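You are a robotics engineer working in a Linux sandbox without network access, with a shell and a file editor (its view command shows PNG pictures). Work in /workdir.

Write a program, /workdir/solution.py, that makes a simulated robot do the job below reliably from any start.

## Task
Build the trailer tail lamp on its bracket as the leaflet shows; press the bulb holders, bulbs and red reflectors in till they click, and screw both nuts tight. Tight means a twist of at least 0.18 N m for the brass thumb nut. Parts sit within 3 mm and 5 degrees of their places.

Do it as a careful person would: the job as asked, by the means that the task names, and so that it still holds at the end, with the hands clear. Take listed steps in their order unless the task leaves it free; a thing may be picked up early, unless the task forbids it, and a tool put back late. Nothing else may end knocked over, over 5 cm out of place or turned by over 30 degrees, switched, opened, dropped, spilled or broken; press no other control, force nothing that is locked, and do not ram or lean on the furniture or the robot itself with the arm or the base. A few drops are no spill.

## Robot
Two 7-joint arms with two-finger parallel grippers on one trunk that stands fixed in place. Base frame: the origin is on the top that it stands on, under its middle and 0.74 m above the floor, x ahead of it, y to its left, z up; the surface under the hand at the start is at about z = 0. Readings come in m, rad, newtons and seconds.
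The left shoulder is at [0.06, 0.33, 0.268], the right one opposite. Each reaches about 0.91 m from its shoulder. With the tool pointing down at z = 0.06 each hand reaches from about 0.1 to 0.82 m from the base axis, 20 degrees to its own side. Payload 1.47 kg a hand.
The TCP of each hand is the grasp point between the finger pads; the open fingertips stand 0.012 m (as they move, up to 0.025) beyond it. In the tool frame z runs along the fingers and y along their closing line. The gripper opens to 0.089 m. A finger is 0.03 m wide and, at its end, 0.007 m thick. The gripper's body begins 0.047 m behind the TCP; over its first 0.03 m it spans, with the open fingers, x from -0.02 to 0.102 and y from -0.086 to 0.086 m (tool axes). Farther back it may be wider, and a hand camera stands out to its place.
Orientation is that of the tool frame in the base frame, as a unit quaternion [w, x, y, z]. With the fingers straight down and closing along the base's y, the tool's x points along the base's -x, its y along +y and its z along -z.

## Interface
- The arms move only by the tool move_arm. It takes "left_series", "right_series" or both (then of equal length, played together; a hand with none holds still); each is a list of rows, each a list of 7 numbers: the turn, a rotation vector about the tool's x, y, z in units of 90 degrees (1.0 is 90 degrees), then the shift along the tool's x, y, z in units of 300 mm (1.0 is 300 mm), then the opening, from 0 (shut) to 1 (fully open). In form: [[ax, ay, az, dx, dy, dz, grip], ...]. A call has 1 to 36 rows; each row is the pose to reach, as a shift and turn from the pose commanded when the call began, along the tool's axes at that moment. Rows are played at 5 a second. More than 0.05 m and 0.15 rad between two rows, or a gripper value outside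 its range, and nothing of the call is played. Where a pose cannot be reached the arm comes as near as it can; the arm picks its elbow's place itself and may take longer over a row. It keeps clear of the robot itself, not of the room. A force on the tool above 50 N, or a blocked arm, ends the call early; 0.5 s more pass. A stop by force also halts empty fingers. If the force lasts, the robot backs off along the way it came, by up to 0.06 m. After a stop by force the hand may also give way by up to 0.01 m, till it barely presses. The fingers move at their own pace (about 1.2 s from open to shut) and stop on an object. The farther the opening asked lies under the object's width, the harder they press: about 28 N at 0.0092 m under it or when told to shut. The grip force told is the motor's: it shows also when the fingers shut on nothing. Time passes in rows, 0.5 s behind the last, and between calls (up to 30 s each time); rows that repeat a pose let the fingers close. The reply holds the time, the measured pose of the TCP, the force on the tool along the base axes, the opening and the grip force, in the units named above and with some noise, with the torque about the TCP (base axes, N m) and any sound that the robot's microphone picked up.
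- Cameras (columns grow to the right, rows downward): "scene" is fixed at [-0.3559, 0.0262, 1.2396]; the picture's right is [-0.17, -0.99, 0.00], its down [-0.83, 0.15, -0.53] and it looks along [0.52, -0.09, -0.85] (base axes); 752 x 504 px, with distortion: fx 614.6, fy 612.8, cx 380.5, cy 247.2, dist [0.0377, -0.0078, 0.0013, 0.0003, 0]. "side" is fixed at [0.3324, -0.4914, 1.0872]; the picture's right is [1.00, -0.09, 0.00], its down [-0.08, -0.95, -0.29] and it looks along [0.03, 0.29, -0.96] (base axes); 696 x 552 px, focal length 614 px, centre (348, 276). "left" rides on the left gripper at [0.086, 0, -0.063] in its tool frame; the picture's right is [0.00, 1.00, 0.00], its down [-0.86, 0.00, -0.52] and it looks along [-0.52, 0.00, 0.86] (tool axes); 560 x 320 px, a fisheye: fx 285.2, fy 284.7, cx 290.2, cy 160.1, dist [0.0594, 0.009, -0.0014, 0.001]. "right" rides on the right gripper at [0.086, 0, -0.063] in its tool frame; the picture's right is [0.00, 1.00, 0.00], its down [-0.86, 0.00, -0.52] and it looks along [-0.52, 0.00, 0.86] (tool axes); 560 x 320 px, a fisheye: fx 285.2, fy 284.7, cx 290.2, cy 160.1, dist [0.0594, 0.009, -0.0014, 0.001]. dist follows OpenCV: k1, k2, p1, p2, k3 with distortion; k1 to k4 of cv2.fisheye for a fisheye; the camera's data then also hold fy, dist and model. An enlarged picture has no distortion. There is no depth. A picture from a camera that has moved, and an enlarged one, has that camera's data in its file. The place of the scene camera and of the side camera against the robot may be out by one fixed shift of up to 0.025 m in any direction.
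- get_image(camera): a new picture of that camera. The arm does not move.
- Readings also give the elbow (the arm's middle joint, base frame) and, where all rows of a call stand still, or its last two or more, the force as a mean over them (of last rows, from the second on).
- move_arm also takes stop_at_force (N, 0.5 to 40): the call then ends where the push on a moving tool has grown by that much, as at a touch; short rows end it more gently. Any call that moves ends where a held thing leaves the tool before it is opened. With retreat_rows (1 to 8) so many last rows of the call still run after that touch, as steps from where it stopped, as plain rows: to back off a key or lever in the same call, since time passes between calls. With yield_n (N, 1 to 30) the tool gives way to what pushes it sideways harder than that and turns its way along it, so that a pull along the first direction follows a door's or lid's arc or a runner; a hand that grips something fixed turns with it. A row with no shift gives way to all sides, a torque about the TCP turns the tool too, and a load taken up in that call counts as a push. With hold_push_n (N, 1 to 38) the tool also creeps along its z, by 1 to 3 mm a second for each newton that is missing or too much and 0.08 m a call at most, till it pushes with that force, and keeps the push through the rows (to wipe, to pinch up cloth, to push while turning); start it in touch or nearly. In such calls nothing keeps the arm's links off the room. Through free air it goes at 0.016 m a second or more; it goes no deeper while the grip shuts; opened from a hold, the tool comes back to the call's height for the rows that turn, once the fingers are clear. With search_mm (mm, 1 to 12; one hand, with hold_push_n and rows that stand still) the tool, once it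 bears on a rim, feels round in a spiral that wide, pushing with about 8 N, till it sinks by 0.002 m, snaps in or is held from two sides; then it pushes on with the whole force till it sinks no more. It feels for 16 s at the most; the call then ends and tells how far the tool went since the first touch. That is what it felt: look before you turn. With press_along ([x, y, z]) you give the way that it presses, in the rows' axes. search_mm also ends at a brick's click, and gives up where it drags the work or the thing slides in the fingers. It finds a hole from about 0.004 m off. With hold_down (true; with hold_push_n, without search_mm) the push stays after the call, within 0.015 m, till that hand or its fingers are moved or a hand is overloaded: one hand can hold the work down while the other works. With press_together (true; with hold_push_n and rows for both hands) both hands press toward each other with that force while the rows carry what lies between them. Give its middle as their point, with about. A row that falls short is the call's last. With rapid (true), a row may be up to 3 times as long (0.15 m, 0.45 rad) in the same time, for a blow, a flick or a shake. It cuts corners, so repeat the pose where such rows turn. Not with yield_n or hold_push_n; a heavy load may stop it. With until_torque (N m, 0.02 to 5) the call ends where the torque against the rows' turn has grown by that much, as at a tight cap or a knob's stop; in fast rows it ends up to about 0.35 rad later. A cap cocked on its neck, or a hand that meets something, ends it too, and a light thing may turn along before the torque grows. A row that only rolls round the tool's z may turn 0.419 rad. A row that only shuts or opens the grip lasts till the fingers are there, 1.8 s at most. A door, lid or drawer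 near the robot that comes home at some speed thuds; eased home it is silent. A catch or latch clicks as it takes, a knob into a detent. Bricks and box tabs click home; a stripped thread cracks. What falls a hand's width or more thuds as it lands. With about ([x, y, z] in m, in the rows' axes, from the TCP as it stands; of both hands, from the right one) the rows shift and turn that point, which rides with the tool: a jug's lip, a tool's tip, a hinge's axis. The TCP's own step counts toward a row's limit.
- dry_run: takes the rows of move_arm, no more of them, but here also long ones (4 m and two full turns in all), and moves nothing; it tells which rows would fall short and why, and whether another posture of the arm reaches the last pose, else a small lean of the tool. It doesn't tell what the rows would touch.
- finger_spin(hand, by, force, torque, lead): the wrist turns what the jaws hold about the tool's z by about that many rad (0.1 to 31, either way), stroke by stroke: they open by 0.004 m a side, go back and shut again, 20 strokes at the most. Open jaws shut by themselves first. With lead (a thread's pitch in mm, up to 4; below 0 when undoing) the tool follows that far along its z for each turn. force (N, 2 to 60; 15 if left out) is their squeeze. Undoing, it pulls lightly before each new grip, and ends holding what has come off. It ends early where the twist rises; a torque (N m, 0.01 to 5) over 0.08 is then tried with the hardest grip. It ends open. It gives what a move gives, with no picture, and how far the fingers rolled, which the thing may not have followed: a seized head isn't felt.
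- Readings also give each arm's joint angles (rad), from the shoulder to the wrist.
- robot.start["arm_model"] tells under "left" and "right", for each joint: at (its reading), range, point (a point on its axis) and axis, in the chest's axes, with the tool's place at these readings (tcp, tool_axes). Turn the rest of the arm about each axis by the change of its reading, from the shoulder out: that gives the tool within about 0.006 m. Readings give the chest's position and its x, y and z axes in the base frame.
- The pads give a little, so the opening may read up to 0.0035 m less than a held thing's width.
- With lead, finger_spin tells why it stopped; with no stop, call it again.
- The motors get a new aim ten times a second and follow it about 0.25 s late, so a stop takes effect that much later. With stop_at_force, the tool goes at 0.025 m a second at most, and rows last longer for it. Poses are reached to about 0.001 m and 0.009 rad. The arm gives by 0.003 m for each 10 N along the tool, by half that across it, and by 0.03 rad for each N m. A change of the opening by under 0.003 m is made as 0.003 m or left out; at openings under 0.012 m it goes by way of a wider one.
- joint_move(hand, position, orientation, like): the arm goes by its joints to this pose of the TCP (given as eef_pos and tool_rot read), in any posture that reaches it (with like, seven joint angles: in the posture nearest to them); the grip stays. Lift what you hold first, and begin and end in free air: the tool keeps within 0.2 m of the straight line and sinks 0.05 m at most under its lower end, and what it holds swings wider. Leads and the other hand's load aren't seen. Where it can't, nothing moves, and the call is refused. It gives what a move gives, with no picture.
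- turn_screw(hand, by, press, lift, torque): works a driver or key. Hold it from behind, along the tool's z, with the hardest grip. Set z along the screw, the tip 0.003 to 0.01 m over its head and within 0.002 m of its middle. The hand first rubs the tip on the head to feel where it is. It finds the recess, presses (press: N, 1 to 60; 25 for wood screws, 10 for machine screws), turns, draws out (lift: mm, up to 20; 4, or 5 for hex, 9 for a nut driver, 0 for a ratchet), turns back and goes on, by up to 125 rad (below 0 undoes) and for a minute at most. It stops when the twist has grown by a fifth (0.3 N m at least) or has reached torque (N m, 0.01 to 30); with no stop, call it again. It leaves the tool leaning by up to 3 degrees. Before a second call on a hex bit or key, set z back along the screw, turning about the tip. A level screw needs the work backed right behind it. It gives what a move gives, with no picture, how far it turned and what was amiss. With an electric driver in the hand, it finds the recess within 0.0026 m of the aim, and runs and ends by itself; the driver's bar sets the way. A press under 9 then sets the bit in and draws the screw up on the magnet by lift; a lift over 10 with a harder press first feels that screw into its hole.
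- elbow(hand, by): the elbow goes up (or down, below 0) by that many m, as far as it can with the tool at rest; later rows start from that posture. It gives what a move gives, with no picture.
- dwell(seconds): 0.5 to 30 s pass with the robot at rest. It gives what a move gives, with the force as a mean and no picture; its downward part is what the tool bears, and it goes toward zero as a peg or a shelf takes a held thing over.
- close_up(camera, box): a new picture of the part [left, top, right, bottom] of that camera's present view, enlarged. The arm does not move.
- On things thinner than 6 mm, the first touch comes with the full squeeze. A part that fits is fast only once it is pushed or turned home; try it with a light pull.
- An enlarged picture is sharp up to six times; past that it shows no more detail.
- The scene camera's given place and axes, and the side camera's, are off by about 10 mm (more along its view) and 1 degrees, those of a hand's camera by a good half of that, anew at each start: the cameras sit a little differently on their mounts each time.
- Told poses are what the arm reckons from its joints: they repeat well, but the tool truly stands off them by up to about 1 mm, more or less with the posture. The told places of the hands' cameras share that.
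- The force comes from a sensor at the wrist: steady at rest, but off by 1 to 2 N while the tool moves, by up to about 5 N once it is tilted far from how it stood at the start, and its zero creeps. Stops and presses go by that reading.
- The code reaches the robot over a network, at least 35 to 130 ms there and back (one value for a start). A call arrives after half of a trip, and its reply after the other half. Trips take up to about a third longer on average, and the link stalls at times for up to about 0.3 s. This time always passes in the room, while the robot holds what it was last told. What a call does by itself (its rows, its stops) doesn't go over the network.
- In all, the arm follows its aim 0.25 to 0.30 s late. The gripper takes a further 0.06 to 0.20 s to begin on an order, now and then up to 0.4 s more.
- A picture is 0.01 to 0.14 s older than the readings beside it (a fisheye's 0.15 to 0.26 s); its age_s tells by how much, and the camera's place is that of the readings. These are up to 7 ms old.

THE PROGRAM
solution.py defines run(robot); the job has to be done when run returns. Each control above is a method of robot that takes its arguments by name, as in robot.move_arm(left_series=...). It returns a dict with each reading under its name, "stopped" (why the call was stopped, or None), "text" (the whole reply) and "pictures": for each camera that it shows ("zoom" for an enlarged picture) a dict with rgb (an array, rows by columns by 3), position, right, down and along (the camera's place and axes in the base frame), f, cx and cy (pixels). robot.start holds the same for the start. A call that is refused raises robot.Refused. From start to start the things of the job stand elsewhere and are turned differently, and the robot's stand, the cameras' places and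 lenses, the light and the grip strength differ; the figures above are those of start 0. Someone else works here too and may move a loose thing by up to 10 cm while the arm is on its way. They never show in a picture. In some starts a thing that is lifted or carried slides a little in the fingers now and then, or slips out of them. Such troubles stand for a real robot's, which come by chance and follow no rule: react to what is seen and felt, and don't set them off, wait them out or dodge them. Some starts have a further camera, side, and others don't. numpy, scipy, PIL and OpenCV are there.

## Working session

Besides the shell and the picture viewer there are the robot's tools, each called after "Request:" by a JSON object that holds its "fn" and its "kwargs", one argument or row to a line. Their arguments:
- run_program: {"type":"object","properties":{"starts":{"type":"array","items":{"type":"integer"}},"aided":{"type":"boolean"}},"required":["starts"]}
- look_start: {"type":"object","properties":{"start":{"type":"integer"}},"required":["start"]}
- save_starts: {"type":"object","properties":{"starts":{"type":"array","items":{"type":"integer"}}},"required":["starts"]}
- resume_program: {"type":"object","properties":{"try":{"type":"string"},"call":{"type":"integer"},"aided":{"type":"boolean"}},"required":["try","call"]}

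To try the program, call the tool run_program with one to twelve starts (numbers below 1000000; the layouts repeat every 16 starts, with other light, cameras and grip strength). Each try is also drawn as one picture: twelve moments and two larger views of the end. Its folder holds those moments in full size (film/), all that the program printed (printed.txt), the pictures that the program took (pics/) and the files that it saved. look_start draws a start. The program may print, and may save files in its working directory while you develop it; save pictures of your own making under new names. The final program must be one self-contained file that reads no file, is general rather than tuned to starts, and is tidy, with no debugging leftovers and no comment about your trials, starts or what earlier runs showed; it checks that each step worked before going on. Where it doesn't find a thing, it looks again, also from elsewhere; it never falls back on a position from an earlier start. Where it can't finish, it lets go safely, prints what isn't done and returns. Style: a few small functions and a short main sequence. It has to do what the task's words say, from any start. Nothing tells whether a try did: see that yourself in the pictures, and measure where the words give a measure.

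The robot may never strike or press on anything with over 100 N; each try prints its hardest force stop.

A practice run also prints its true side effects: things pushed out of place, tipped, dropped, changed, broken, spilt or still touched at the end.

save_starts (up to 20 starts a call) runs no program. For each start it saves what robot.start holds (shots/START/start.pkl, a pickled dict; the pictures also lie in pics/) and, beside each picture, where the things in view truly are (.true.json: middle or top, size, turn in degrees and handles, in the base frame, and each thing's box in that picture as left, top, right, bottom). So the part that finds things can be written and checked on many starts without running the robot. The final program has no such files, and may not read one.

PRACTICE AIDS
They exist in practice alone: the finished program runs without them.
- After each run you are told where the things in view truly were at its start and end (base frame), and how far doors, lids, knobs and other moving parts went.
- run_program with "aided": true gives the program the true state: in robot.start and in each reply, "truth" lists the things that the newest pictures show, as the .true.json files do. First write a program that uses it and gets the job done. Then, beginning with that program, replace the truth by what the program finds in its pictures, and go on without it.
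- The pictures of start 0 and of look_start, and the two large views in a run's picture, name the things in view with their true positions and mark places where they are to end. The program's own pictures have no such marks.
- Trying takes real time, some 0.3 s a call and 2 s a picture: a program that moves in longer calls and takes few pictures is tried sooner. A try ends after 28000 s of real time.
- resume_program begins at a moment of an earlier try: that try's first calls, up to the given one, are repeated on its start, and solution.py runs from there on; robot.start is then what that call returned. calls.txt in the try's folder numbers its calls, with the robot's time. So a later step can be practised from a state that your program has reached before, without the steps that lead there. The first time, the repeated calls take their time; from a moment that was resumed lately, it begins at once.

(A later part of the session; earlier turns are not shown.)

```bash
cd /workdir; cat src/50_shapes.py src/60_seeing.py
```

```text
# ---------------------------------------------------------------- what the things look like (sizes in mm)

MM = 0.001


def ring(radius, z, x=0.0, y=0.0, sides=48):
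    return (level(np.linspace(0, 2 * np.pi, sides + 1)) * radius + [x, y, z]) * MM


def oblong(xs, ys, z):
    return np.array([[xs[i], ys[j], z] for i, j in ((0, 0), (1, 0), (1, 1), (0, 1), (0, 0))]) * MM


def dots(line, step):
    """Evenly spaced points on a line of straight legs, each with the line's direction: (n, 6)."""
    legs = np.diff(line, axis=0)
    ends = np.cumsum(np.linalg.norm(legs, axis=1))
    count = max(int(ends[-1] / step), min(len(legs) * 3, 14))
    at = (np.arange(count) + 0.5) * ends[-1] / count
    k = np.searchsorted(ends, at)
    return np.c_[line[k + 1] - unit(legs[k]) * (ends[k] - at)[:, None], unit(legs[k])]


class Shape:
    """A thing in its own frame, put together from turned bodies, boxes, holes, lines and spots of colour."""

    def __init__(self, step):
        self.step, self.bodies, self.solids, self.holes, self.paint = step * MM, [], [], [], {}
        self.marks, self.skin = np.zeros((0, 6)), np.zeros((0, 3))

    def lines(self, *lines):
        self.marks = np.vstack([self.marks] + [dots(line, self.step) for line in lines])
        return self

    def turned(self, *profile, x=0.0, y=0.0):
        """A convex body round an upright axis, from its profile of (radius, height) pairs."""
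        self.bodies.append(np.vstack([ring(r, z, x, y)[1:] for r, z in profile]))
        self.skin = np.vstack([self.skin] + [ring(r, z, x, y, 8)[1:] for r, z in (profile[0], max(profile), profile[-1])])
        self.solids += [post(np.array([x, y, z0]) * MM, min(r0, r1) * MM, (z1 - z0) * MM) for (r0, z0), (r1, z1) in zip(profile, profile[1:])]
        return self

    def box(self, xs, ys, zs, edges=True, frame=upright([0, 0, 0])):
        rims = [frame @ oblong(xs, ys, z) for z in zs]
        self.solids.append(block(frame, *np.array([xs, ys, zs]) * MM))
        self.skin = np.vstack([self.skin] + [np.r_[rim[1:], dots(rim, 0.025)[:, :3]] for rim in rims])
        return self.lines(*rims[zs[1] - zs[0] < 5:]) if edges else self

    def hole(self, radius, top, bottom, x=0.0, y=0.0, narrows_to=None):
        self.holes.append((np.array([x, y, top]) * MM, radius * MM, dots(ring(narrows_to or radius, bottom, x, y), self.step)))
        return self.lines(ring(radius, top, x, y))

    def painted(self, colour, *spots):
        self.paint[colour] = np.vstack(spots)
        return self

    def edges(self, eye):
        """The edges that show from an eye point: points on them and their directions."""
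        found = [self.marks]
        for cloud in self.bodies:
            sight = unit(cloud.mean(0) - eye)
            flat = (cloud - eye) @ np.linalg.svd(sight[None])[2][1:].T / ((cloud - eye) @ sight)[:, None]
            hull = cv2.convexHull(np.float32(flat), returnPoints=False)[:, 0]
            found.append(dots(cloud[np.r_[hull, hull[0]]], self.step))
        exits = [f[:, :3] for f in found]
        for middle, radius, far_rim in self.holes:
            mouth = eye + (far_rim[:, :3] - eye) * ((middle[2] - eye[2]) / (far_rim[:, 2:3] - eye[2]))
            inside = (np.linalg.norm(mouth - middle, axis=1) < radius - 0.0005) & (eye[2] > middle[2])
            found.append(far_rim[inside])
            exits.append(mouth[inside])
        found, exits = np.vstack(found), np.vstack(exits)
        found = found[~np.any([solid.hides(eye, exits, -0.0001) for solid in self.solids], 0)]
        return found[:, :3], found[:, 3:]

    def blocks(self, pose):
        return [Block(pose @ solid.pose, solid.half, solid.radius) for solid in self.solids]

    def balls(self, pose):
        return np.c_[pose @ self.skin, np.full(len(self.skin), 0.002)]


SOCKETS, STUDS, PEG_LINE, PLATE_TOP = (-62, 0, 62), (-120, 120), -66, 4


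def bracket_shape():
    shape = Shape(5).box((-160, 160), (-93.3, 47), (0, PLATE_TOP)).box((-140, 140), (-30, 30), (PLATE_TOP, 14))
    for x in SOCKETS:
        shape.hole(9.5, 14, PLATE_TOP, x).lines(oblong((x - 20, x + 20), (-52, -40), PLATE_TOP))
    for x in STUDS:
        shape.turned((4, 14), (4, 69), (3, 70), x=x).lines(ring(3, 70, x))
        shape.turned((8, PLATE_TOP), (8, 10), (7, 11), x=x, y=PEG_LINE)
    shape.painted("dark", *[oblong((-x, x), (-18, 18), 14)[1:] for x in (31, 100)])
    shape.painted("pale", oblong((-95, 95), (-84, 39), PLATE_TOP)[1:], oblong((-150, 150), (-84, 0), PLATE_TOP)[1:])
    return shape.painted("orange", ring(2, PLATE_TOP, -62, -46, 2)).painted("red", ring(2, PLATE_TOP, 0, -46, 2))


def strip_shape(colour, height, window, stud_hole):
    shape = Shape(5).box((-140, 140), (-30, 30), (0, height))
    for x, radius in [(x, window) for x in SOCKETS] + [(x, stud_hole) for x in STUDS]:
        shape.hole(radius, height, 0, x)
    return shape.painted(colour, *[oblong((-x, x), (-20, 20), height)[1:] for x in (31, 93, 130)])


def holder_shape(colour):
    shape = Shape(2).turned((9, 0), (9, 9.5)).turned((12, 9.5), (12, 27.5), (11.5, 28)).hole(7.7, 28, 16)
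    return shape.painted(colour, ring(9.8, 27, sides=8), ring(9, 18, sides=4))


def cup_shape():
    shape = Shape(3.5).turned((25.5, 0), (25.5, 26)).lines(ring(25.5, 26)).hole(23, 26, 4, narrows_to=12.5)
    return shape.painted("busy", ring(20, 24, sides=8))


def lens_shape(colour):
    shape = Shape(3.5).turned((22, 0), (22, 6)).turned((25.5, 6), (25.5, 10)).turned((21.5, 10), (21.5, 28), (19, 33), (12, 37), (4, 38))
    return shape.painted(colour, ring(17, 26, sides=8), ring(8, 30, sides=3))


def bulb_shape(colour):
    shape = Shape(2).turned((7.5, 0), (7.5, 17)).turned((9.5, 17), (9.5, 37), (8.5, 40), (6, 42.2), (2, 43)).lines(ring(9.5, 17))
    return shape.painted(colour, ring(4, 37, sides=4), ring(4, 33, sides=4)).painted("plain", ring(3, 5, sides=4))


def washer_shape():
    return Shape(2).turned((11, 0), (11, 3)).hole(4.5, 3, 0).painted("white", ring(7.8, 3, sides=10))


def nut_shape():
    return Shape(2).turned((13.2, 0), (13.2, 15)).lines(ring(13.2, 15)).hole(4, 15, 0).painted("brass", ring(8.5, 15, sides=10))


def reflector_shape():
    return Shape(3).turned((20, 0), (20, 11), (17, 13), (4, 14)).lines(ring(20, 7)).painted("red", ring(14, 13, sides=8), ring(6, 13, sides=3))


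def rack_shape():
    shape = Shape(4).box((-50, 50), (-20, 70), (0, 6)).box((-50, 50), (30, 66), (6, 18))
    for x in (-35, 0, 35):
        shape.lines(ring(8.5, 18, x, 48))
    return shape.painted("wood", oblong((-43, 43), (-13, 20), 6)[1:], oblong((-18, 18), (37, 60), 18)[1:], oblong((0, 0), (-12, 12), 6)[1:3])


def leaflet_shape(w=212, h=301, lean=0.524):
    sheet = Pose(np.zeros(3), turn([np.pi / 2 - lean, 0, 0]))
    shape = Shape(10).box((-w, w), (0, h), (-2, 0), frame=sheet)
    return shape.painted("pale", *[sheet @ oblong((-x, x), (10, y), 0)[1:] for x, y in ((200, 100), (200, 190), (100, 10), (50, 100))])


def tape_shape(r=55, h=48, i=38):
    return Shape(5).turned((r, 0), (r, h)).lines(ring(r, h), ring(i, h)).painted("red", ring(47, h, sides=12))


def can_shape(r=53, h=125):
    return Shape(5).turned((r, 0), (r, h)).lines(ring(r, h)).painted("busy", ring(r - 5, h, sides=12))


@dataclass(eq=False)
class Kind:
    """A sort of thing: its shape, the ways it may rest on the table and the turns that make it look different."""
    name: str
    shape: Shape
    stances: tuple = (upright([0, 0, 0]),)
    yaws: tuple = (0.0,)


STANDING = upright([0, 0, 0])
LYING = Pose(np.array([-0.0215, 0, 0.0095]), turn([0, np.pi / 2, 0]))
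LAMP_COLOURS = ("orange", "red", "white")
BRACKET = Kind("bracket", bracket_shape(), yaws=around(120))
LEAFLET = Kind("leaflet", leaflet_shape(), yaws=around(90))
RACK = Kind("rack", rack_shape(), yaws=around(48))
TAPE = Kind("tape", tape_shape())
CAN = Kind("can", can_shape())
GASKET = Kind("gasket", strip_shape("blue", 4, 13, 5), (upright([0, 0, 0.012]),), around(120)[:60])
COVER = Kind("cover", strip_shape("dark", 34, 23, 5), yaws=around(120)[:60])
HOLDERS = [Kind(f"{c} holder", holder_shape(c)) for c in LAMP_COLOURS]
BULBS = [Kind(f"{c} bulb", bulb_shape(c), (LYING,), around(24)) for c in LAMP_COLOURS]
LENSES = [Kind(f"{c} lens", lens_shape(c)) for c in LAMP_COLOURS]
CUP = Kind("cup", cup_shape())
WASHER = Kind("washer", washer_shape(), (upright([0, 0, 0.018]),))
NUT = Kind("nut", nut_shape())
REFLECTOR = Kind("reflector", reflector_shape())
# ---------------------------------------------------------------- finding shapes in pictures

def sample(image, pixels):
    pixels = np.float32(pixels)
    return cv2.remap(image, pixels[..., 0], pixels[..., 1], cv2.INTER_LINEAR, borderMode=cv2.BORDER_REPLICATE)


def match_edges(view, shape, pose, reach, blocks):
    """The picture's edge next to each visible edge point of the shape, up to some metres off.

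    Gives the points, the normal of the plane through the eye and that edge, and how clear the edge is (0 to 1).
    """
    eye = view.camera.p
    points, directions = shape.edges(pose.inverse() @ eye)
    points, directions = pose @ points, directions @ pose.R.T
    seen = view.sees(points, blocks, 0.001)
    points, directions = points[seen], directions[seen]
    if not len(points):
        return points, points, np.zeros(0), 0.0
    at = view.pixels(points)
    along = unit(view.pixels(points + 1e-4 * directions) - at)
    across = along[:, ::-1] * [1, -1]
    span = np.maximum(reach * view.f / np.linalg.norm(points - eye, axis=1), 1.2)
    steps = np.linspace(-1.2, 1.2, 2 * int(min(span.max(), 20)) + 9)
    spots = at[:, None] + (span[:, None] * steps)[..., None] * across[:, None]
    gx, gy = (sample(slope, spots) for slope in view.slopes)
    slope, stray = (np.linalg.norm(gx * way[:, None, :1] + gy * way[:, None, 1:], axis=2) for way in (across, along))
    clear = np.clip((slope ** 2 - 4 * stray ** 2) / (slope ** 2 + 1.0), 0.0, 1.0)
    a, b, c = slope[:, :-2], slope[:, 1:-1], slope[:, 2:]
    clear = clear[:, 1:-1] * ((b >= a) & (b > c))
    best = np.arange(len(at)), np.argmax(clear * b ** 0.3 * np.exp(-steps[1:-1] ** 2), 1)
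    shift = steps[1:-1][best[1]] + (steps[1] - steps[0]) * np.clip(0.5 * (a - c)[best] / np.minimum((a - 2 * b + c)[best], -1e-9), -1, 1)
    found = at + (span * shift)[:, None] * across
    return points, unit(np.cross(view.rays(found), view.rays(found + along))), clear[best], seen.mean()


def fit(views, shape, pose, spread, reaches, blocks=(), axes=np.eye(3), calibrate=False):
    """Move a shape till its edges lie on those in the views.

    The spread tells how far it may be off: three shifts and three turns along the given axes. With calibrate,
    the place of the camera on its hand is put right as well.
    """
    arm, change = views[0].arm, np.zeros(12)
    start, mount = pose, arm.camera_error
    stiffness = np.diag(np.r_[spread, [0.005, 0.005, 0.01, 0.01, 0.01, 0.01] if calibrate else np.full(6, 1e-7)] ** -2.0)
    for reach in reaches:
        matches = [(view, view.camera, *match_edges(view, shape, pose, reach, blocks)[:3]) for view in views]
        rows, misses, weights, noises = [], [], [], []
        for view, camera, points, normals, clear in matches:
            rows.append(np.c_[normals @ axes, np.cross(points - pose.p, normals) @ axes,
                              -normals @ camera.R, -np.cross(points - camera.p, normals) @ camera.R])
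            misses.append(((points - camera.p) * normals).sum(1))
            noises.append(0.25 * np.maximum(reach, 1.5 * np.linalg.norm(points - camera.p, axis=1) / view.f))
            weights.append(clear * min(1.0, 60 / (len(clear) + 1)))
        rows, misses, weights, noises = (np.concatenate(x) for x in (rows, misses, weights, noises))
        step = np.zeros(12)
        for width in (4.0, 2.0, 1.5, 1.0, 1.0):
            w = weights / (noises ** 2 + ((misses + rows @ step) / width) ** 2)
            step = -np.linalg.solve((rows.T * w) @ rows + stiffness, (rows.T * w) @ misses + stiffness @ change)
        change += step
        pose = start.nudged(np.r_[axes @ change[:3], axes @ change[3:6]])
        if calibrate:
            arm.camera_error = mount @ Pose(change[6:9], turn(change[9:]))
    return pose


def likeness(view, shape, pose, blocks=()):
    """How well the picture shows the shape in this pose (0 to 1), and what share of it is in sight."""
    _, _, clear, share = match_edges(view, shape, pose, 0.2 * shape.step, blocks)
    colours = [1.0]
    for colour, spots in shape.paint.items():
        spots = (pose @ spots)[view.sees(pose @ spots, blocks)]
        colours.append(view.look_up(view.colour(colour), spots).mean() if len(spots) else 0.5)
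    return (clear.mean() * min(1.0, 0.25 + min(colours)) if share else 0.0), share


def coloured_spots(view, colour, height, size, stride):
    """Points at a height over the table where the picture shows a patch of a colour, and edges near it."""
    wide = int(min(size, 0.06) * view.scale * 0.6) + 1
    patch = (cv2.blur(view.colour(colour), (wide, wide)) > 0.3) & (cv2.blur(np.abs(view.grain(1.0)), (3 * wide, 3 * wide)) > 0.12)
    rays, eye = view.rays(np.argwhere(patch[::stride, ::stride])[:, ::-1] * stride), view.camera.p
    rays = rays[unit(rays)[:, 2] < -0.45]
    return eye + rays * ((height - eye[2]) / rays[:, 2:])


def guesses(view, kind, stance, blocks, count):
    """Rough poses for a thing that rests in the given stance: where its colours and edges suit the picture best."""
    shape, (colour, main) = kind.shape, next(iter(kind.shape.paint.items()))
    size, stride = np.ptp(shape.skin, axis=0).max(), max(1, round(0.9 * shape.step * view.scale))
    spots = coloured_spots(view, colour, (stance @ main.mean(0))[2], size, stride)
    spots, found, chosen = spots[view.sees(spots, blocks)], [], []
    for yaw in kind.yaws:
        pose = upright([0, 0, 0], yaw) @ stance
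        pose, good, paint = pose.shifted(-(pose @ main.mean(0))), spots, np.ones(len(spots))
        for name, places in shape.paint.items():
            paint = np.minimum(paint, view.look_up(view.colour(name), good, pose @ places).mean(1))
            good, paint = good[paint > 0.45], paint[paint > 0.45]
        tiles = np.floor(good[:, :2] / (size + 0.04)) @ [1, 1000]
        for tile in np.unique(tiles):
            here, middle = good[tiles == tile], good[tiles == tile].mean(0)
            points, directions = (x[::1 + len(x) // 70] @ pose.R.T for x in shape.edges(pose.shifted(middle).inverse() @ view.camera.p))
            along = unit(np.subtract(*view.pixels(points + pose.p + middle + [1e-4 * directions, 0 * directions]))) @ [1, 1j]
            edges = (view.look_up(view.grain(0.5 * stride), here, points + pose.p) @ np.complex64(-along ** -2)).real / len(points)
            score = edges * np.minimum(1.0, 0.25 + paint[tiles == tile])
            for _ in range(2):
                k = np.argmax(score)
                found.append((score[k], pose.shifted(here[k])))
                score[np.linalg.norm(here - here[k], axis=1) < min(0.6 * size, 0.02)] = 0.0
    for score, pose in sorted(found, key=lambda f: -f[0]):
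        if score > 0.25 and len(chosen) < count and all(np.abs(pose @ shape.skin - p @ shape.skin).max() > 3 * shape.step for p in chosen):
            chosen.append(pose); pose.coarse = score
    return chosen
```

```bash
cd /workdir/dev; for f in lib.py mock.py data.py t3.py t4.py t5.py t7.py t8.py t9.py sheet.py devtools.py mk.sh log.sh e9.py; do echo "### $f"; cat $f; done
```

```text
### lib.py
import glob,sys
sys.tracebacklimit=8; pass
for _f in sorted(glob.glob('/workdir/src/[0-8]*.py')): exec(compile(open(_f).read(),_f,'exec'))
np.set_printoptions(precision=4,suppress=True,linewidth=170)
### mock.py
import pickle,numpy as np
from scipy.spatial.transform import Rotation
class Mock:
    """kinematic stand-in for the robot"""
    class Refused(Exception): pass
    def __init__(self,s,L):
        self.L=L; self.start=pickle.load(open(f'/workdir/shots/{s}/start.pkl','rb'))
        self.r={k:v for k,v in self.start.items() if k not in('pictures','arm_model')}; self.r['stopped']=None; self.r['text']=''
        self.ch={h:L['Chain'](self.start['arm_model'][h],np.array(self.start['chest position'])) for h in('left','right')}
        for h in self.ch: self.setq(h,np.array(self.r[h+'_joint angles'])); self.start[h+'_eef_pos']=self.r[h+'_eef_pos']; self.start[h+'_tool_rot']=self.r[h+'_tool_rot']
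    def setq(self,h,q):
        P=self.ch[h].poses(q[None])[0]; self.r[h+'_joint angles']=q.tolist(); self.r[h+'_eef_pos']=P.p.tolist(); self.r[h+'_tool_rot']=np.roll(Rotation.from_matrix(P.R).as_quat(),1).tolist()
    def joint_move(self,hand,position,orientation,like):
        self.r['clock']+=1.2+np.abs(np.array(like)-self.r[hand+'_joint angles']).max(); self.setq(hand,np.array(like)); return dict(self.r)
    def dwell(self,seconds): self.r['clock']+=seconds; return dict(self.r)
    def dry_run(self,**k): return dict(text='all fine')
    def move_arm(self,**k):
        for h in self.ch:
            if h+'_series' in k:
                rows=np.array(k[h+'_series']); q=np.array(self.r[h+'_joint angles']); P=self.ch[h].poses(q[None])[0]
                g=P@self.L['Pose'](rows[-1,3:6]*.3,self.L['turn'](rows[-1,:3]*np.pi/2)); qq,ok=self.ch[h].solve([g],[q])
                if not ok[0]: print('   mock: falls short',g.p)
                self.setq(h,qq[0]); self.r[h+'_gripper_width']=rows[-1,6]*.089; self.r['clock']+=.6+.2*len(rows)
        return dict(self.r)
    def close_up(self,camera,box):
        q=np.array(self.r[camera+'_joint angles']); C=self.ch[camera].poses(q[None])[0]@self.L['CAMERA']; self.r['clock']+=.2
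        return dict(text='',pictures=dict(zoom=dict(rgb=np.zeros((560,560,3),np.uint8),f=450.,cx=280.,cy=280.,position=C.p,right=C.R[:,0],down=C.R[:,1],along=C.R[:,2])))
### data.py
"""offline access to saved views"""
import pickle,glob,os,types
from PIL import Image
from util import tile
exec(open('/workdir/dev/lib.py').read())
from mock import Mock
def load_view(c,base,calibrated=False):
    d=pickle.load(open(base+'.pkl','rb')); v=View.__new__(View); v.arm=c.arms[d['arm']=='right']
    v.rgb=np.float32(Image.open(base+'.png').convert('RGB')); v.f,v.centre,v.balls,v.point=d['f'],d['centre'],d['balls'],d['point']
    v.told,v.tool,v.name,v.d=Pose(*d['told']),Pose(*d['tool']),os.path.basename(base),d
    if calibrated: v.arm.camera_error=Pose(*d['error'])
    v.develop(); return v
def load_run(d):
    s=int(d.split('start')[-1].strip('/')); c=Cell(Mock(s%16,globals())); c.dir=d
    c.views=[load_view(c,f[:-4]) for f in sorted(glob.glob(d+'/v0*.pkl'))]
    if os.path.exists(d+'/truth.pkl'): c.truth=pickle.load(open(d+'/truth.pkl','rb'))
    if os.path.exists(d+'/cal.pkl'):
        k=pickle.load(open(d+'/cal.pkl','rb')); c.lamp=Pose(*k['lamp'])
        for a in c.arms: a.camera_error=Pose(*k[a.name])
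    return c
def overlay(v,items,crop=None,size=None,label=None):
    """items: (shape,pose[,colour]); crop: (point, half size in m)"""
    im=v.rgb.astype(np.uint8).copy(); o=np.zeros(2); k=1.
    if crop is not None:
        h=crop[1]*v.f/np.linalg.norm(crop[0]-v.camera.p); o=v.pixels(np.array(crop[0]))-h; k=size/2/h
        im=cv2.warpAffine(im,np.array([[k,0,-o[0]*k],[0,k,-o[1]*k]]),(size,size),flags=cv2.INTER_CUBIC)
    for it in items:
        sh,pose=it[:2]; P=pose@sh.edges(pose.inverse()@v.camera.p)[0]; P=P[v.sees(P)]
        for u in (v.pixels(P)-o)*k: cv2.circle(im,(int(round(u[0]*16)),int(round(u[1]*16))),13,it[2] if len(it)>2 else (0,255,0),-1,cv2.LINE_AA,4)
    cv2.putText(im,v.name if label is None else label,(2,11),0,.38,(255,0,255),1); return im
RUNS=sorted(glob.glob('/workdir/runs/01[56]_start*'))
def plan(v,F,xs,ys,res,grid=.02,z=0):
    X,Y=np.meshgrid(np.arange(*xs,res),np.arange(ys[1],ys[0],-res)); im=sample(v.rgb,v.pixels(F@np.stack([X,Y,X*0+z],-1))).astype(np.uint8); ov=im.copy()
    for x in np.arange(np.ceil(xs[0]/grid),xs[1]/grid)*grid:
        k=int(round((x-xs[0])/res)); cv2.line(ov,(k,0),(k,9999),(0,255,0),1); cv2.putText(im,'%d'%round(x*1000),(k+1,10),0,.33,(255,0,255),1)
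    for y in np.arange(np.ceil(ys[0]/grid),ys[1]/grid)*grid:
        k=int(round((ys[1]-y)/res)); cv2.line(ov,(0,k),(9999,k),(0,255,0),1); cv2.putText(im,'%d'%round(y*1000),(1,k-1),0,.33,(255,0,255),1)
    return cv2.addWeighted(im,.75,ov,.25,0)
### t3.py
from util import truth
import os,sys,time
exec(open('lib.py').read()); from mock import Mock
os.makedirs('/tmp/m',exist_ok=True); src=open('devtools.py').read()+open('e9.py').read(); os.chdir('/tmp/m'); exec(src)
for s in map(int,sys.argv[1:]):
    robot=Mock(s,globals()); robot.start['truth']=truth(s); log('START',s); t=time.time(); run(robot); print(s,round(time.time()-t,1))
### t4.py
exec(open('data.py').read()); import time
BR=BRACKET.shape; ims=[]
for d in RUNS:
    c=load_run(d); out={}; L=[]; F=[]; t=time.time()
    for v in c.views[:2]:
        for g in guesses(v,BRACKET,BRACKET.stances[0],(),3):
            g=fit([v],BR,g,[.02,.02,.005,.01,.01,.05],[.008,.005,.003,.002]); F.append((np.prod(likeness(v,BR,g)),g,v))
    F.sort(key=lambda f:-f[0]); print(d[-2:],[(round(float(f[0]),2),f[2].arm.name[0],round(np.linalg.norm(f[1].p-F[0][1].p),3).item()) for f in F],round(time.time()-t,1))
    for a in c.arms:
        B=upright(F[0][1].p*[1,1,0],F[0][1].yaw); V=[v for v in c.views if v.arm is a and v.sees(B@BR.skin).mean()>.4]; t=time.time()
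        B=fit(V,BR,B,[.02,.02,1e-4,1e-4,1e-4,.05],[.012,.012,.008,.008,.005,.005,.003,.002,.001,.0006,.0006],calibrate=True)
        m=[match_edges(v,BR,B,.0007,()) for v in V]
        print('    ',a.name[0],len(V),(B.p[:2]*1000).round(1),round(B.yaw,4),(a.camera_error.p*1000).round(1),(turn_vector(a.camera_error.R)*1000).round(1),[round(float(x[2].mean()),2) for x in m],round(np.median(abs(np.concatenate([((x[0]-v.camera.p)*x[1]).sum(1)[x[2]>.5] for x,v in zip(m,V)])))*1000,2))
        out[a.name]=(a.camera_error.p,a.camera_error.R); L.append(B)
        if d[-2:] in('34','43'): ims+=[overlay(v,[(BR,B)]) for v in V[:2]]
    out['lamp']=((L[0].p+L[1].p)/2,L[1].R); pickle.dump(out,open(d+'/cal.pkl','wb'))
tile(ims[:6],3,'/tmp/a.png')
### t5.py
exec(open('data.py').read()); from collections import defaultdict
LYING=Pose(np.array([-.0215,0,.0095]),turn([0,np.pi/2,0]))
def true_items(c):
    out=[]
    for t in c.truth:
        n=t['name']; p=np.array(t['centre']); y=np.radians(t['yaw']); col=n.split()[0]; foot=upright([p[0],p[1],t['foot_top_z'][0]],y)
        if 'gasket' in n: out.append(('gasket',strip_shape('blue',4,13,5),foot))
        elif 'cover' in n: out.append(('cover',strip_shape('dark',34,23,5),foot))
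        elif 'cup' in n: out.append(('cup',cup_shape(),foot))
        elif 'lens' in n: out.append((col+' lens',lens_shape(col),foot))
        elif 'holder' in n: out.append((col+' holder',holder_shape(col),foot))
        elif 'washer' in n: out.append(('washer',washer_shape(),foot))
        elif 'bulb' in n: out.append((col+' bulb',bulb_shape(col),upright(p-[0,0,.0095],y)@LYING))
    return out
if __name__=='__main__':
  S=defaultdict(list)
  for d in RUNS:
    c=load_run(d); items=true_items(c)+[('bracket',BRACKET.shape,c.lamp)]
    for v in c.views:
        for n,sh,pose in items:
            if v.sees(pose@sh.skin).mean()<.95 or np.linalg.norm(pose.p-v.camera.p)>.7 or unit(v.camera.p-pose.p)[2]<.65: continue
            if (c.lamp.inverse()@v.camera.p)[1]>.25 and abs((c.lamp.inverse()@v.camera.p)[0])<.3: continue
            for col,sp in sh.paint.items():
                h=look_up(v,v.hsv,pose@sp).copy(); h[:,0]=(h[:,0]+60)%360-60; S[n,col].append(np.median(h,0))
  for k in sorted(S):
    a=np.array(S[k]); P=np.percentile(a,[1,5,50,95,99],axis=0); print(f'{k[0]:14s}{k[1]:7s}{len(a):4d}',P[:,0].round().astype(int),P[:,1].round(2),P[:,2].round(2))
### t7.py
exec(open('data.py').read()); import time,sys
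from multiprocessing import Pool
def settle(v,kind,pose,blocks):
    st=kind.shape.step; return fit([v],kind.shape,pose,[.01,.01,.0015,.01,.01,.2],st*np.array([1.5,1.2,.8,.5,.3]),blocks)
def job(d):
    c=load_run(d); blocks=BRACKET.shape.blocks(c.lamp); out=[]; T={}
    for group in ([LEAFLET,GASKET,COVER,RACK,TAPE,CAN],[*HOLDERS,*BULBS,*LENSES,CUP,WASHER,NUT,REFLECTOR]):
        new=[]
        for kind in group:
            t=time.time(); F=[]
            for i,v in enumerate(c.views):
                for st in kind.stances:
                    for g in guesses(v,kind,st,blocks,5 if kind in (CUP,WASHER,NUT,REFLECTOR) else 3):
                        if np.linalg.norm(g.p-c.lamp.p)>.8: continue
                        co=g.coarse; g=settle(v,kind,g,blocks); s,sh=likeness(v,kind.shape,g,blocks); F.append((s*min(1,sh/.7),co,sh,i,g.p,g.R))
            F.sort(key=lambda f:-f[0]); out.append((kind.name,F)); T[kind.name]=round(time.time()-t,1)
            if F: new+=kind.shape.blocks(Pose(*F[0][4:]))
        blocks=blocks+new
    pickle.dump(dict(out),open(d+'/found.pkl','wb')); return d,T
if __name__=='__main__':
    cv2.setNumThreads(1)
    with Pool(2) as p:
        for k,(d,T) in enumerate(p.imap(job,RUNS[:int(sys.argv[1])])):
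            if k<1: print(d,T)
### t8.py
exec(open('data.py').read()); import sys
K={k.name:k for k in [LEAFLET,GASKET,COVER,RACK,TAPE,CAN,*HOLDERS,*BULBS,*LENSES,CUP,WASHER,NUT,REFLECTOR]}
N=dict(cup=3,washer=2,nut=2,reflector=2)
def mid(k,p,R): s=K[k].shape.skin; return Pose(p,R)@((s.min(0)+s.max(0))/2)
def clusters(k,F):
    C=[]
    for f in F:
        for c in C:
            if np.linalg.norm(mid(k,*f[4:])-mid(k,*c[0][4:]))<.015: c.append(f); break
        else: C.append([f])
    return C
if __name__=='__main__':
  rows={k:[] for k in K}
  for d in [r for r in RUNS if os.path.exists(r+'/found.pkl')]:
    F=pickle.load(open(d+'/found.pkl','rb')); T=pickle.load(open(d+'/truth.pkl','rb'))
    for k in K:
        C=clusters(k,F[k]); n=N.get(k,1); tr=[np.array(t['centre']) for t in T if all(w in t['name'] for w in k.split()) and not(k.endswith('bulb') and 'holder' in t['name']) and k!='reflector']
        if tr:
            ok=[min(np.linalg.norm(mid(k,*c[0][4:])[:2]-p[:2]) for p in tr)<.006 for c in C]
        else: ok=[i<n for i in range(len(C))]
        t=[c[0][0] for c,o in zip(C,ok) if o]+[0]*n; f=[c[0][0] for c,o in zip(C,ok) if not o]+[0]
        rows[k].append(f'{int(t[n-1]*100):2d}/{int(f[0]*100):<2d}')
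  print(' '*13,'    '.join(d[-2:] for d in [r for r in RUNS if os.path.exists(r+'/found.pkl')]))
  for k in K: print(f'{k:13s}',' '.join(rows[k]))
### t9.py
exec(open('data.py').read()); import time,cProfile,pstats
c=load_run(RUNS[0]); blocks=BRACKET.shape.blocks(c.lamp); v=c.views[8]
def go():
  for kind in [LEAFLET,GASKET,COVER,RACK,TAPE,CAN,*HOLDERS,*BULBS,*LENSES,CUP,WASHER,NUT,REFLECTOR]:
    t=time.time(); g=guesses(v,kind,kind.stances[0],blocks,3); print(kind.name,len(g),round(time.time()-t,2),end='; ')
cProfile.run('go()','/tmp/p'); print(); pstats.Stats('/tmp/p').sort_stats('tottime').print_stats(6)
### sheet.py
import sys,glob,cv2,numpy as np
from PIL import Image
from util import tile
def sheet(files,path,n=4,scale=1.0):
    ims=[]
    for f in files:
        im=np.array(Image.open(f).convert('RGB')); im=cv2.resize(im,None,fx=scale,fy=scale,interpolation=cv2.INTER_AREA)
        cv2.putText(im,f.split('/')[-1][:-4],(3,12),0,.42,(255,0,255),1); ims.append(im)
    tile(ims,n,path)
if __name__=='__main__':
    n=int(sys.argv[1]); s=float(sys.argv[2]); sheet(sys.argv[3:],'/tmp/a.png',n,s); print(Image.open(sys.argv[3]).size)
### devtools.py
# ---- dev tools
import json, time, pickle
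from PIL import Image
np.set_printoptions(precision=4,suppress=True,linewidth=170)
LOG=open('log.txt','w',buffering=1)
def log(*a): print(*a,file=LOG)
_call=Cell.call
def _logged(self,control,**a):
    self.n=getattr(self,'n',0)+1
    try: r=_call(self,control,**a)
    except Exception as e:
        log(f'  [{self.n}] {control} REFUSED {e}',{k:np.round(v,3).tolist() for k,v in a.items() if k in('position','like')}); raise
    h=a.get('hand') or ('left' if 'left_series' in a else 'right')
    std=('clock','left_eef','left_tool','left_contact','left_wrist','left_gripper','left_joint','left_elbow','right_eef','right_tool','right_contact','right_wrist','right_gripper','right_joint','right_elbow','chest','left joints','right joints','truth','stops so far','left_mean','right_mean')
    extra=' | '.join(l for l in r['text'].split('\n') if not l.startswith(std))
    extra=extra.replace('; the commanded pose now lies on the row\'s line, as far along as the tool got','').replace('the force on the tool changed by as much as was asked','FORCE').replace('; the commanded pose is now the measured one','')
    if 'left_eef_pos' in r and (control!='dwell' or extra):
        o={k:v for k,v in a.items() if not k.endswith('series') and k not in('hand','position','orientation','like','press_along')}
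        log(f"  [{self.n}] {r['clock']:.0f}s {control[:5]} {h[0]} {o or ''} p{r[h+'_eef_pos']} F{r[h+'_contact_force']} w{r[h+'_gripper_width']} {extra}".replace(', ',','))
    elif control=='dry_run' and 'short' in r['text']: log(f'  [{self.n}] dry',r['text'])
    return r
Cell.call=_logged
_view=View.__init__
TAG=['']
def _saved(self,arm,point,angle):
    _view(self,arm,point,angle); c=arm.cell; self.name=f'v{c.n:04d}{TAG[0]}'
    Image.fromarray(self.rgb.astype(np.uint8)).save(self.name+'.png')
    d={k:getattr(self,k) for k in('f','centre','balls')}
    d.update(arm=arm.name,point=np.array(point),told=(self.told.p,self.told.R),tool=(self.tool.p,self.tool.R),error=(arm.camera_error.p,arm.camera_error.R),reading={k:v for k,v in c.reading.items() if k not in('pictures','text','arm_model','truth')},lamp=c.lamp and (c.lamp.p,c.lamp.R))
    pickle.dump(d,open(self.name+'.pkl','wb')); log('  picture',self.name)
View.__init__=_saved
def revive(robot,s=8):
    """after a resume: give robot.start an arm model and readings"""
    st=pickle.load(open(f'/workdir/shots/{s}/start.pkl','rb'))
    if 'left_eef_pos' not in robot.start: robot.start.update({k:v for k,v in robot.dwell(seconds=.5).items() if k!='pictures'})
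    robot.start['arm_model']=robot.start.get('arm_model') or st['arm_model']; robot.start['pictures']=st['pictures']
### mk.sh
#!/bin/bash
# mk.sh exp.py : library + dev tools + experiment -> solution.py
cd /workdir; cat src/[0-8]*.py dev/devtools.py "$@" > solution.py; python3 -m py_compile solution.py
### log.sh
#!/bin/bash
d=${1:-$(ls -d /workdir/runs/* | tail -1)}; echo $d; cut -c1-${W:-220} $d/log.txt
### e9.py
def run(robot):
    c=Cell(robot); T=robot.start['truth']; T=T['things'] if isinstance(T,dict) else T
    g=[t for t in T if 'gasket' in t['name']][0]; pickle.dump(T,open('truth.pkl','wb'))
    v=level(np.radians(g['yaw'])); p=np.array(g['centre'])*[1,1,0]; v*=np.sign(v@p); yaw=heading(v)-np.pi/2
    TAG[0]='out'
    for arm in c.arms:
        side=np.sign(arm.chain.shoulder[1]); a=-.45*side
        pose=downward(arm.chain.shoulder*[1,1,0]+level(a)*.27+UP*.44,a,.6)
        q,_=arm.postures([pose],(0.,)); log(q,arm.travel(q[0],tries=4))
        View(arm,arm.pose@CAMERA@[0,-.05,1],.75)
    B=upright(p+level(yaw)*.225,yaw); c.lamp=B
    c.fixed['bench']=[block(B,(-.28,.26),(.14,.4),(0,.1)),block(B,(-.28,.26),(.19,.4),(0,.32)),block(B,(-2,2),(.39,.6),(0,2)),post(B@[.53,.32,0],.09,.14),block(B,(-.14,.14),(-.03,.03),(0,.03))]
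    for arm in c.arms: arm.choose_rest()
    for arm in c.arms[::-1]:
        TAG[0]='cal'
        for k in range(3):
            look_at([arm],B@[0,-.02,0],.3,.55,.45,yaws=k*2*np.pi/3+np.array([-.6,-.2,.2,.6]))
        TAG[0]='sur'
        for u in (-.45,-.16,.16,.45):
            for v in (-.32,-.05,.22):
                P=B@[u,v if abs(u)>.3 else min(v,.1),0]
                if (P[1]>0)==(arm.name=='left') and P[0]>-.12:
                    if not look_at([arm],P,.42,.55,.35): log('no view',P)
    print('clock',c.reading['clock'],'cpu',time.process_time())
```

```bash
cd /workdir/dev; for f in util.py exp_common.py e7.py e6.py; do echo "### $f"; cat $f; done; ls ../runs/016_start34 | head -80; ls ../shots/0; ls ../start0 ../start0/pics
```

```text
### util.py
import json,glob,pickle,numpy as np,cv2
from PIL import Image
def start(s): return pickle.load(open(f'/workdir/shots/{s}/start.pkl','rb'))
def truth(s):
    T={}
    for f in glob.glob(f'/workdir/shots/{s}/pics/*.true.json'):
        for t in json.load(open(f))['things']: T[(t['name'],tuple(t['centre']))]=t
    return list(T.values())
def loadpic(base):
    p=json.load(open(base+'.json'))
    for k in ('position','right','down','along','dist'):
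        if k in p: p[k]=np.array(p[k])
    p['rgb']=np.array(Image.open(base+'.png').convert('RGB'))
    return p
def project(p,P):
    d=np.asarray(P,float)-p['position']
    x,y,z=d@p['right'],d@p['down'],d@p['along']
    m=p.get('model')
    if m=='fisheye':
        r=np.hypot(x,y)+1e-12; t=np.arctan2(r,z); k=p['dist']
        td=t*(1+k[0]*t**2+k[1]*t**4+k[2]*t**6+k[3]*t**8)
        u,v=x/r*td,y/r*td
    else:
        z=np.where(z>1e-3,z,1e-3)
        u,v=x/z,y/z
        if m=='radial':
            k=p['dist']; r2=np.minimum(u*u+v*v,2); s=1+k[0]*r2+k[1]*r2**2+k[4]*r2**3
            u,v=u*s+2*k[2]*u*v+k[3]*(r2+2*u*u), v*s+k[2]*(r2+2*v*v)+2*k[3]*u*v
    return np.stack([p['f']*u+p['cx'],p.get('fy',p['f'])*v+p['cy']],-1)
def ortho(p,x0,x1,y0,y1,res,z=0):
    X,Y=np.meshgrid(np.arange(x1,x0,-res),np.arange(y1,y0,-res),indexing='ij')
    uv=project(p,np.stack([X,Y,np.full_like(X,z)],-1)).astype(np.float32)
    return cv2.remap(p['rgb'],uv[...,0],uv[...,1],cv2.INTER_LINEAR)
def tile(ims,n,path):
    h=max(i.shape[0] for i in ims); w=max(i.shape[1] for i in ims)
    W=np.zeros(((len(ims)+n-1)//n*h,n*w,3),np.uint8)
    for k,i in enumerate(ims): W[k//n*h:k//n*h+i.shape[0],k%n*w:k%n*w+i.shape[1]]=i
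    Image.fromarray(W).save(path)
from scipy.spatial.transform import Rotation as Rot
np.set_printoptions(precision=4,suppress=True,linewidth=150)
def plane(p,o,ex,ey,x0,x1,y0,y1,res,grid=0.02):
    X,Y=np.meshgrid(np.arange(x0,x1,res),np.arange(y1,y0,-res))
    uv=project(p,np.array(o)+X[...,None]*np.array(ex)+Y[...,None]*np.array(ey)).astype(np.float32)
    im=cv2.remap(p['rgb'],uv[...,0],uv[...,1],cv2.INTER_CUBIC)
    if grid:
        ov=im.copy()
        for x in np.arange(np.ceil(x0/grid),x1/grid)*grid:
            c=int(round((x-x0)/res)); cv2.line(ov,(c,0),(c,9999),(0,255,0),1); cv2.putText(im,'%d'%round(x*1000),(c+1,10),0,.33,(255,0,255),1)
        for y in np.arange(np.ceil(y0/grid),y1/grid)*grid:
            c=int(round((y1-y)/res)); cv2.line(ov,(0,c),(9999,c),(0,255,0),1); cv2.putText(im,'%d'%round(y*1000),(1,c-1),0,.33,(255,0,255),1)
        im=cv2.addWeighted(im,.75,ov,.25,0)
    return im
def pose(st,h):
    q=st[h+'_tool_rot']; return np.array(st[h+'_eef_pos']),Rot.from_quat([*q[1:],q[0]]).as_matrix()
### exp_common.py
MOUNT=Pose(np.array([.086,0,-.063]),Rotation.from_matrix(np.array([[0,1,0],[-.8563,0,-.5165],[-.5165,0,.8563]]).T).as_matrix())
def zoom(arm,name,P,size):
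    d=(arm.pose@MOUNT).inverse()@np.array(P,float)
    r=np.hypot(d[0],d[1])+1e-9; t=np.arctan2(r,d[2]); t*=1+.0594*t*t+.009*t**4
    c=np.array([290.2,160.1])+285*d[:2]/r*t; r=285*np.arctan(size/2/np.linalg.norm(d))
    box=[max(0,c[0]-r),max(0,c[1]-r),min(560,c[0]+r),min(320,c[1]+r)]
    return snap(arm.cell,arm.name,name,[int(round(v)) for v in box])
def goto(arm,pose):
    q,_=arm.postures([pose]); q=q[np.argsort(abs(q[:,2]))]
    for k in q[:3]:
        if arm.travel(k): return
    raise Trouble('no way %s'%pose.p)
def settle(arm,pose,n=3,tol=.00025):
    for i in range(n):
        e=pose.p-arm.pose.p; w=turn_vector(pose.R@arm.pose.R.T); print('    err',e*1000,w*1000)
        if np.linalg.norm(e)<tol and np.linalg.norm(w)<.004: break
        arm.move(pose)
BR=upright([.370,-.0495,0],-np.pi/2)
def setup(robot):
    c=Cell(robot); c.fixed['lamp']=block(BR,(-.14,.14),(-.03,.03),(0,.07)); c.fixed['leaf']=block(BR,(-.25,.22),(.2,.4),(0,.32))
    for a in c.arms: a.asked=min(FULL_OPEN,a.opening+.0002) if a.read('gripper_force')<5 else 0
    return c,*c.arms
def pick(arm,xy,yaw,ztip,w,opening):
    z=ztip+tip_reach(w); goto(arm,downward([*xy,.13],yaw)); arm.asked=opening
    g=downward([*xy,z],yaw); arm.move(g.shifted(UP*.02)); arm.move(g,.01); settle(arm,g); arm.set_fingers(0); return g
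def hold(r,low,w,lean=0.,lying=False):
    s=(r-.002-.015*np.cos(lean))*np.sign(lean) if lying else .01*np.sin(lean)
    t=downward([s,0,low+.015*abs(np.sin(lean))],0,lean); return t@Pose(np.array([0,0,-tip_reach(w)]))
def best(arm,poses,opening,back=None,swivels=(0,.6,-.6)):
    q,k=arm.postures(poses,swivels); t,r=arm.clearance(q,arm.carried(opening))
    cost=-np.minimum(r,.06)*30+.1*abs(q[:,2])+.05*abs(q[:,6])+.1*abs(q[:,4])+100*(t<.0)
    for i in np.argsort(cost)[:6]:
        g=poses[k[i]]; h=g.shifted(back(g)); qq,ok=arm.chain.solve([h],[q[i]])
        print('   try',g.p,round(g.yaw,2),q[i],round(t[i],3),round(r[i],3),ok)
        if ok[0] and arm.travel(qq[0]):
            if arm.can_move(g): arm.aim=h; return g
    raise Trouble('none')
YAWS=np.arange(16)*np.pi/8
def take(arm,poses,opening,name=None,at=None,size=.08):
    g=best(arm,poses,opening,lambda g:-.07*g.R[:,2]); arm.set_fingers(opening)
    if name: zoom(arm,name+'_look',at,size)
    arm.move(g.shifted(-.015*g.R[:,2])); arm.move(g,.005); arm.set_fingers(0); arm.move(g.shifted(UP*.07),.025)
    if name: zoom(arm,name+'_held',arm.pose@[0,0,.025],size)
    return g
def bring(arm,poses,up):
    g=best(arm,poses,None,lambda g:UP*(up+.03)); arm.move(g.shifted(UP*up),.015); return g
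def press(arm,P,h,yaws,name):
    arm.set_fingers(0)
    g=bring(arm,[downward(P+UP*(h+.0245),y) for y in yaws],.02)
    arm.move(g.shifted(-UP*.012),.001,stop_at_force=3)
    for f in (10,15,20,25,30,35,38):
        if 'heard' in arm.stay(5,hold_push_n=f)['text']: break
    arm.move(g.shifted(UP*.06)); zoom(arm,name,P+UP*h/2,.1)
def servo(arm,forces,lat=.0002):
    zero=np.array(arm.stay(3)[arm.name+'_contact_force']) if False else 0
    f=arm.read('contact_force')
    for want in forces:
        d=np.array([lat*f[0],lat*f[1],.0003*(f[2]-want)]); g=arm.aim.shifted(d); rows=arm.rows(g,.0015)
        r=arm.cell.call('move_arm',**{arm.name+'_series':np.array(rows+[rows[-1]]*2).tolist()}); arm.aim=g
        f=arm.read('contact_force')
        if 'heard' in r['text'] or r['stopped']: return True
def press2(arm,P,h,yaws,name,w=.012):
    arm.set_fingers(w)
    g=bring(arm,[downward(P+UP*(h+tip_reach(w)),y) for y in yaws],.02)
    arm.move(g.shifted(-UP*.012),.002,stop_at_force=3); arm.aim=arm.pose
    servo(arm,(6,12,18,24,30,36,41,44))
    arm.move(arm.aim.shifted(UP*.06)); arm.aim=arm.pose; zoom(arm,name,P+UP*h/2,.1)
def world(c):
    c.fixed['lamp']=block(BR,(-.14,.14),(-.03,.03),(0,.013))
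    for s in(-1,1): c.fixed[s]=post(BR@[s*.12,0,0],.004,.07)
    c.fixed['cover']=block(upright([.37,-.275,0]),(-.14,.14),(-.03,.03),(0,.034))
    for k,xy in enumerate(([.375,-.447],[.182,-.276],[.527,-.462])): c.fixed[f'lens{k}']=post([*xy,0],.025,.038)
BR=upright([.370,-.050,0],-np.pi/2)
S=lambda k,z:BR@[(k-1)*.062,0,z]
def world2(c):
    world(c); O=upright([0,0,0])
    c.fixed['cups']=block(BR,(-.062,.062),(0,0),(0,.044),.0255)
    c.fixed['plate']=block(BR,(-.16,.16),(-.093,.047),(0,.004))
    c.fixed['strip']=block(O,(.23,.51),(.145,.205),(0,.012))
    c.fixed['rack']=block(O,(.23,.32),(.22,.35),(0,.015))
    c.fixed['tape']=post([.7,.52,0],.06,.05); c.fixed['wall']=block(O,(.77,.9),(-1,1),(0,1))
    for n,xy,r,h in (('nut0',(.3575,.262),.012,.015),('nut1',(.48,.273),.012,.015),('refl0',(.388,.395),.02,.012),('refl1',(.566,.278),.02,.012),('bulb1',(.424,.309),.02,.019),('bulb2',(.504,.405),.02,.019)): c.fixed[n]=post([*xy,0],r,h)
def best(arm,poses,opening,back=None,swivels=(0,.6,-.6)):
    q,k=arm.postures(poses,swivels); t,r=arm.clearance(q,arm.carried(opening))
    cost=-np.minimum(r,.06)*30+.1*abs(q[:,2])+.05*abs(q[:,6])+.1*abs(q[:,4])+100*(t<.0)-np.minimum(t,.01)*100
    for i in np.argsort(cost)[:8]:
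        g=poses[k[i]]; h=g.shifted(back(g)); qq,ok=arm.chain.solve([h],[q[i]])
        print('   try',g.p,round(g.yaw,2),q[i],round(t[i],3),round(r[i],3),ok)
        if ok[0] and arm.travel(qq[0]):
            if arm.can_move(g): arm.aim=h; return g
    raise Trouble('none')
### e7.py
def drop_in(arm,g,up,name,force=8):
    arm.move(g.shifted(-UP*.008),.002,stop_at_force=4); print('  rel',(arm.pose.p-g.p)*1000)
    if arm.pose.p[2]-g.p[2]>.003: arm.stay(3,hold_push_n=force,search_mm=4); print('  rel',(arm.pose.p-g.p)*1000)
def run(robot):
    revive(robot); c,L,R=setup(robot); world2(c); del c.fixed['bulb1'],c.fixed['bulb2']
    for n in ('cover','lens0','lens1','lens2'): del c.fixed[n]
    c.fixed['cups']=block(BR,(-.14,.14),(-.03,.03),(0,.05)); c.fixed['lenses']=block(BR,(-.062,.062),(0,0),(0,.082),.022)
    del c.fixed[-1],c.fixed[1]
    for k,xy in enumerate(([.25,.26],[.25,.31])):
        H=hold(.011,[-.005,-.0015][k],.022,[-.3,-.0][k]); T=BR@[(2*k-1)*.12,0,.052]
        A=L
        if k: goto(L,downward([.1,.65,.3],1.5)); A=R
        take(A,[upright([*xy,.018],y)@H for y in YAWS],.036,f'washer{k}',[*xy,.02],.06)
        g=bring(A,[upright(T+UP*.004*(1-k),y)@H for y in (np.pi/2,-np.pi/2)],.026)
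        drop_in(A,g,0,'')
        A.set_fingers(.034); A.move(g.shifted(UP*.08)); zoom(A,f'washer{k}_done',T,.07)
    goto(R,downward([.1,-.65,.3],-1.5))
    for k,xy in enumerate(([.388,.395],[.566,.278])):
        del c.fixed[f'refl{k}']; H=hold(.02,.003,.04); T=BR@[(2*k-1)*.12,-.066,.004]
        take(L,[upright([*xy,0],y)@H for y in YAWS],.062,f'refl{k}',[*xy,.006],.08)
        g=bring(L,[upright(T,y)@H for y in (0,np.pi)],.016)
        L.move(g,.002,stop_at_force=4); print('  rel',(L.pose.p-g.p)*1000); L.aim=L.pose
        if not servo(L,(4,8,12,15,15)):
            L.move(L.aim.shifted(UP*.004)); L.set_fingers(.052); L.move(L.aim.shifted(UP*.06)); L.aim=L.pose
            press2(L,T,.012,[0,np.pi],f'refl{k}_done',.016)
        else:
            L.set_fingers(.052); L.move(L.aim.shifted(UP*.07)); L.aim=L.pose; zoom(L,f'refl{k}_done',T,.1)
    for k,xy in enumerate(([.3575,.262],[.48,.273])):
        del c.fixed[f'nut{k}']; H=hold(.012,.004,.023); T=BR@[(2*k-1)*.12,0,.070]
        take(L,[upright([*xy,0],y)@H for y in YAWS],.046,f'nut{k}',[*xy,.008],.06)
        g=bring(L,[upright(T,y)@H for y in (np.pi/2,-np.pi/2)],.008)
        L.move(g.shifted(-UP*.02),.001,stop_at_force=3); print('  rel',(L.pose.p-g.p)*1000)
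        if k: L.stay(3,hold_push_n=6,search_mm=3); print('  rel',(L.pose.p-g.p)*1000)
        zoom(L,f'nut{k}_on',T,.07)
        for i in range(6):
            r=c.call('finger_spin',hand='left',by=[6.28,12.56][i>0],lead=[1.25,2][k],torque=.25); L.aim=L.pose; L.asked=L.opening
            print('  rel',(L.pose.p-g.p)*1000,r['left_wrist_torque'],r['left_joint angles']); zoom(L,f'nut{k}_{i}',T,.07)
            if 'twist' in r['text'] and 'rose' in r['text']: break
        L.move(L.pose.shifted(UP*.08)); zoom(L,f'nut{k}_done',T,.07)
### e6.py
def run(robot):
    revive(robot); c,L,R=setup(robot); world2(c)
    for k,(xy,yaw,al) in enumerate((([.461,-.002],-107,1.2),([.424,.309],-88,.9),([.504,.405],167,.7))):
        H=hold(.0095,.008,.019,al,True); a=level(np.radians(yaw))
        lie=Pose(np.array([*xy,.0095])-a*.0215,np.array([-UP,np.cross(a,-UP),a]).T)
        if k:
            del c.fixed[f'bulb{k}']; take(L,[lie@H],.04,f'bulb{k}',[*xy,.01])
        g=bring(L,[upright(spot,y)@H for y in YAWS for spot in ([.3,.47,0],[.4,.48,0],[.5,.5,0],[.2,.08,0],[.62,.37,0])],.02); spot=(g@H.inverse()).p
        L.move(g.shifted(UP*.008),.004); L.move(g.shifted(-UP*.006),.001,stop_at_force=2.5); print('  rel',(L.pose.p-g.p)*1000)
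        L.set_fingers(.04); L.move(L.aim.shifted(-.03*g.R[:,2]),.015); L.move(L.aim.shifted(UP*.07)); zoom(L,f'bulb{k}_stood',spot+UP*.02,.12)
        H=hold(.0095,.028,.019)
        take(L,[upright(spot,y)@H for y in YAWS],.04,f'bulb{k}_up',spot+UP*.02)
        g=bring(L,[upright(S(k,.017),y)@H for y in (0,np.pi/2,-np.pi/2)],.025)
        L.move(g,.002,stop_at_force=4); print('  rel',(L.pose.p-g.p)*1000); L.aim=L.pose
        if not servo(L,(4,8,12,15,15)):
            L.move(L.aim.shifted(UP*.004)); L.set_fingers(.028); L.move(L.aim.shifted(UP*.06)); L.aim=L.pose
            press2(L,S(k,.017),.043,[0,np.pi],f'bulb{k}_done',0)
        else:
            L.set_fingers(.028); L.move(L.aim.shifted(UP*.07)); L.aim=L.pose; zoom(L,f'bulb{k}_done',S(k,.04),.1)
cal.pkl
calls.txt
film
film.png
found.pkl
log.txt
pics
printed.txt
solution.py
truth.pkl
v0003out.pkl
v0003out.png
v0006out.pkl
v0006out.png
v0012cal.pkl
v0012cal.png
v0015cal.pkl
v0015cal.png
v0018cal.pkl
v0018cal.png
v0021sur.pkl
v0021sur.png
v0024sur.pkl
v0024sur.png
v0027sur.pkl
v0027sur.png
v0032cal.pkl
v0032cal.png
v0035cal.pkl
v0035cal.png
v0038cal.pkl
v0038cal.png
v0041sur.pkl
v0041sur.png
v0044sur.pkl
v0044sur.png
v0047sur.pkl
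v0047sur.png
v0050sur.pkl
v0050sur.png
v0053sur.pkl
v0053sur.png
v0056sur.pkl
v0056sur.png
v0060sur.pkl
v0060sur.png
v0063sur.pkl
v0063sur.png
pics
start.pkl
../start0:
pics

../start0/pics:
000_left.json
000_left.png
000_right.json
000_right.png
000_scene.json
000_scene.png
000_side.json
000_side.png
```

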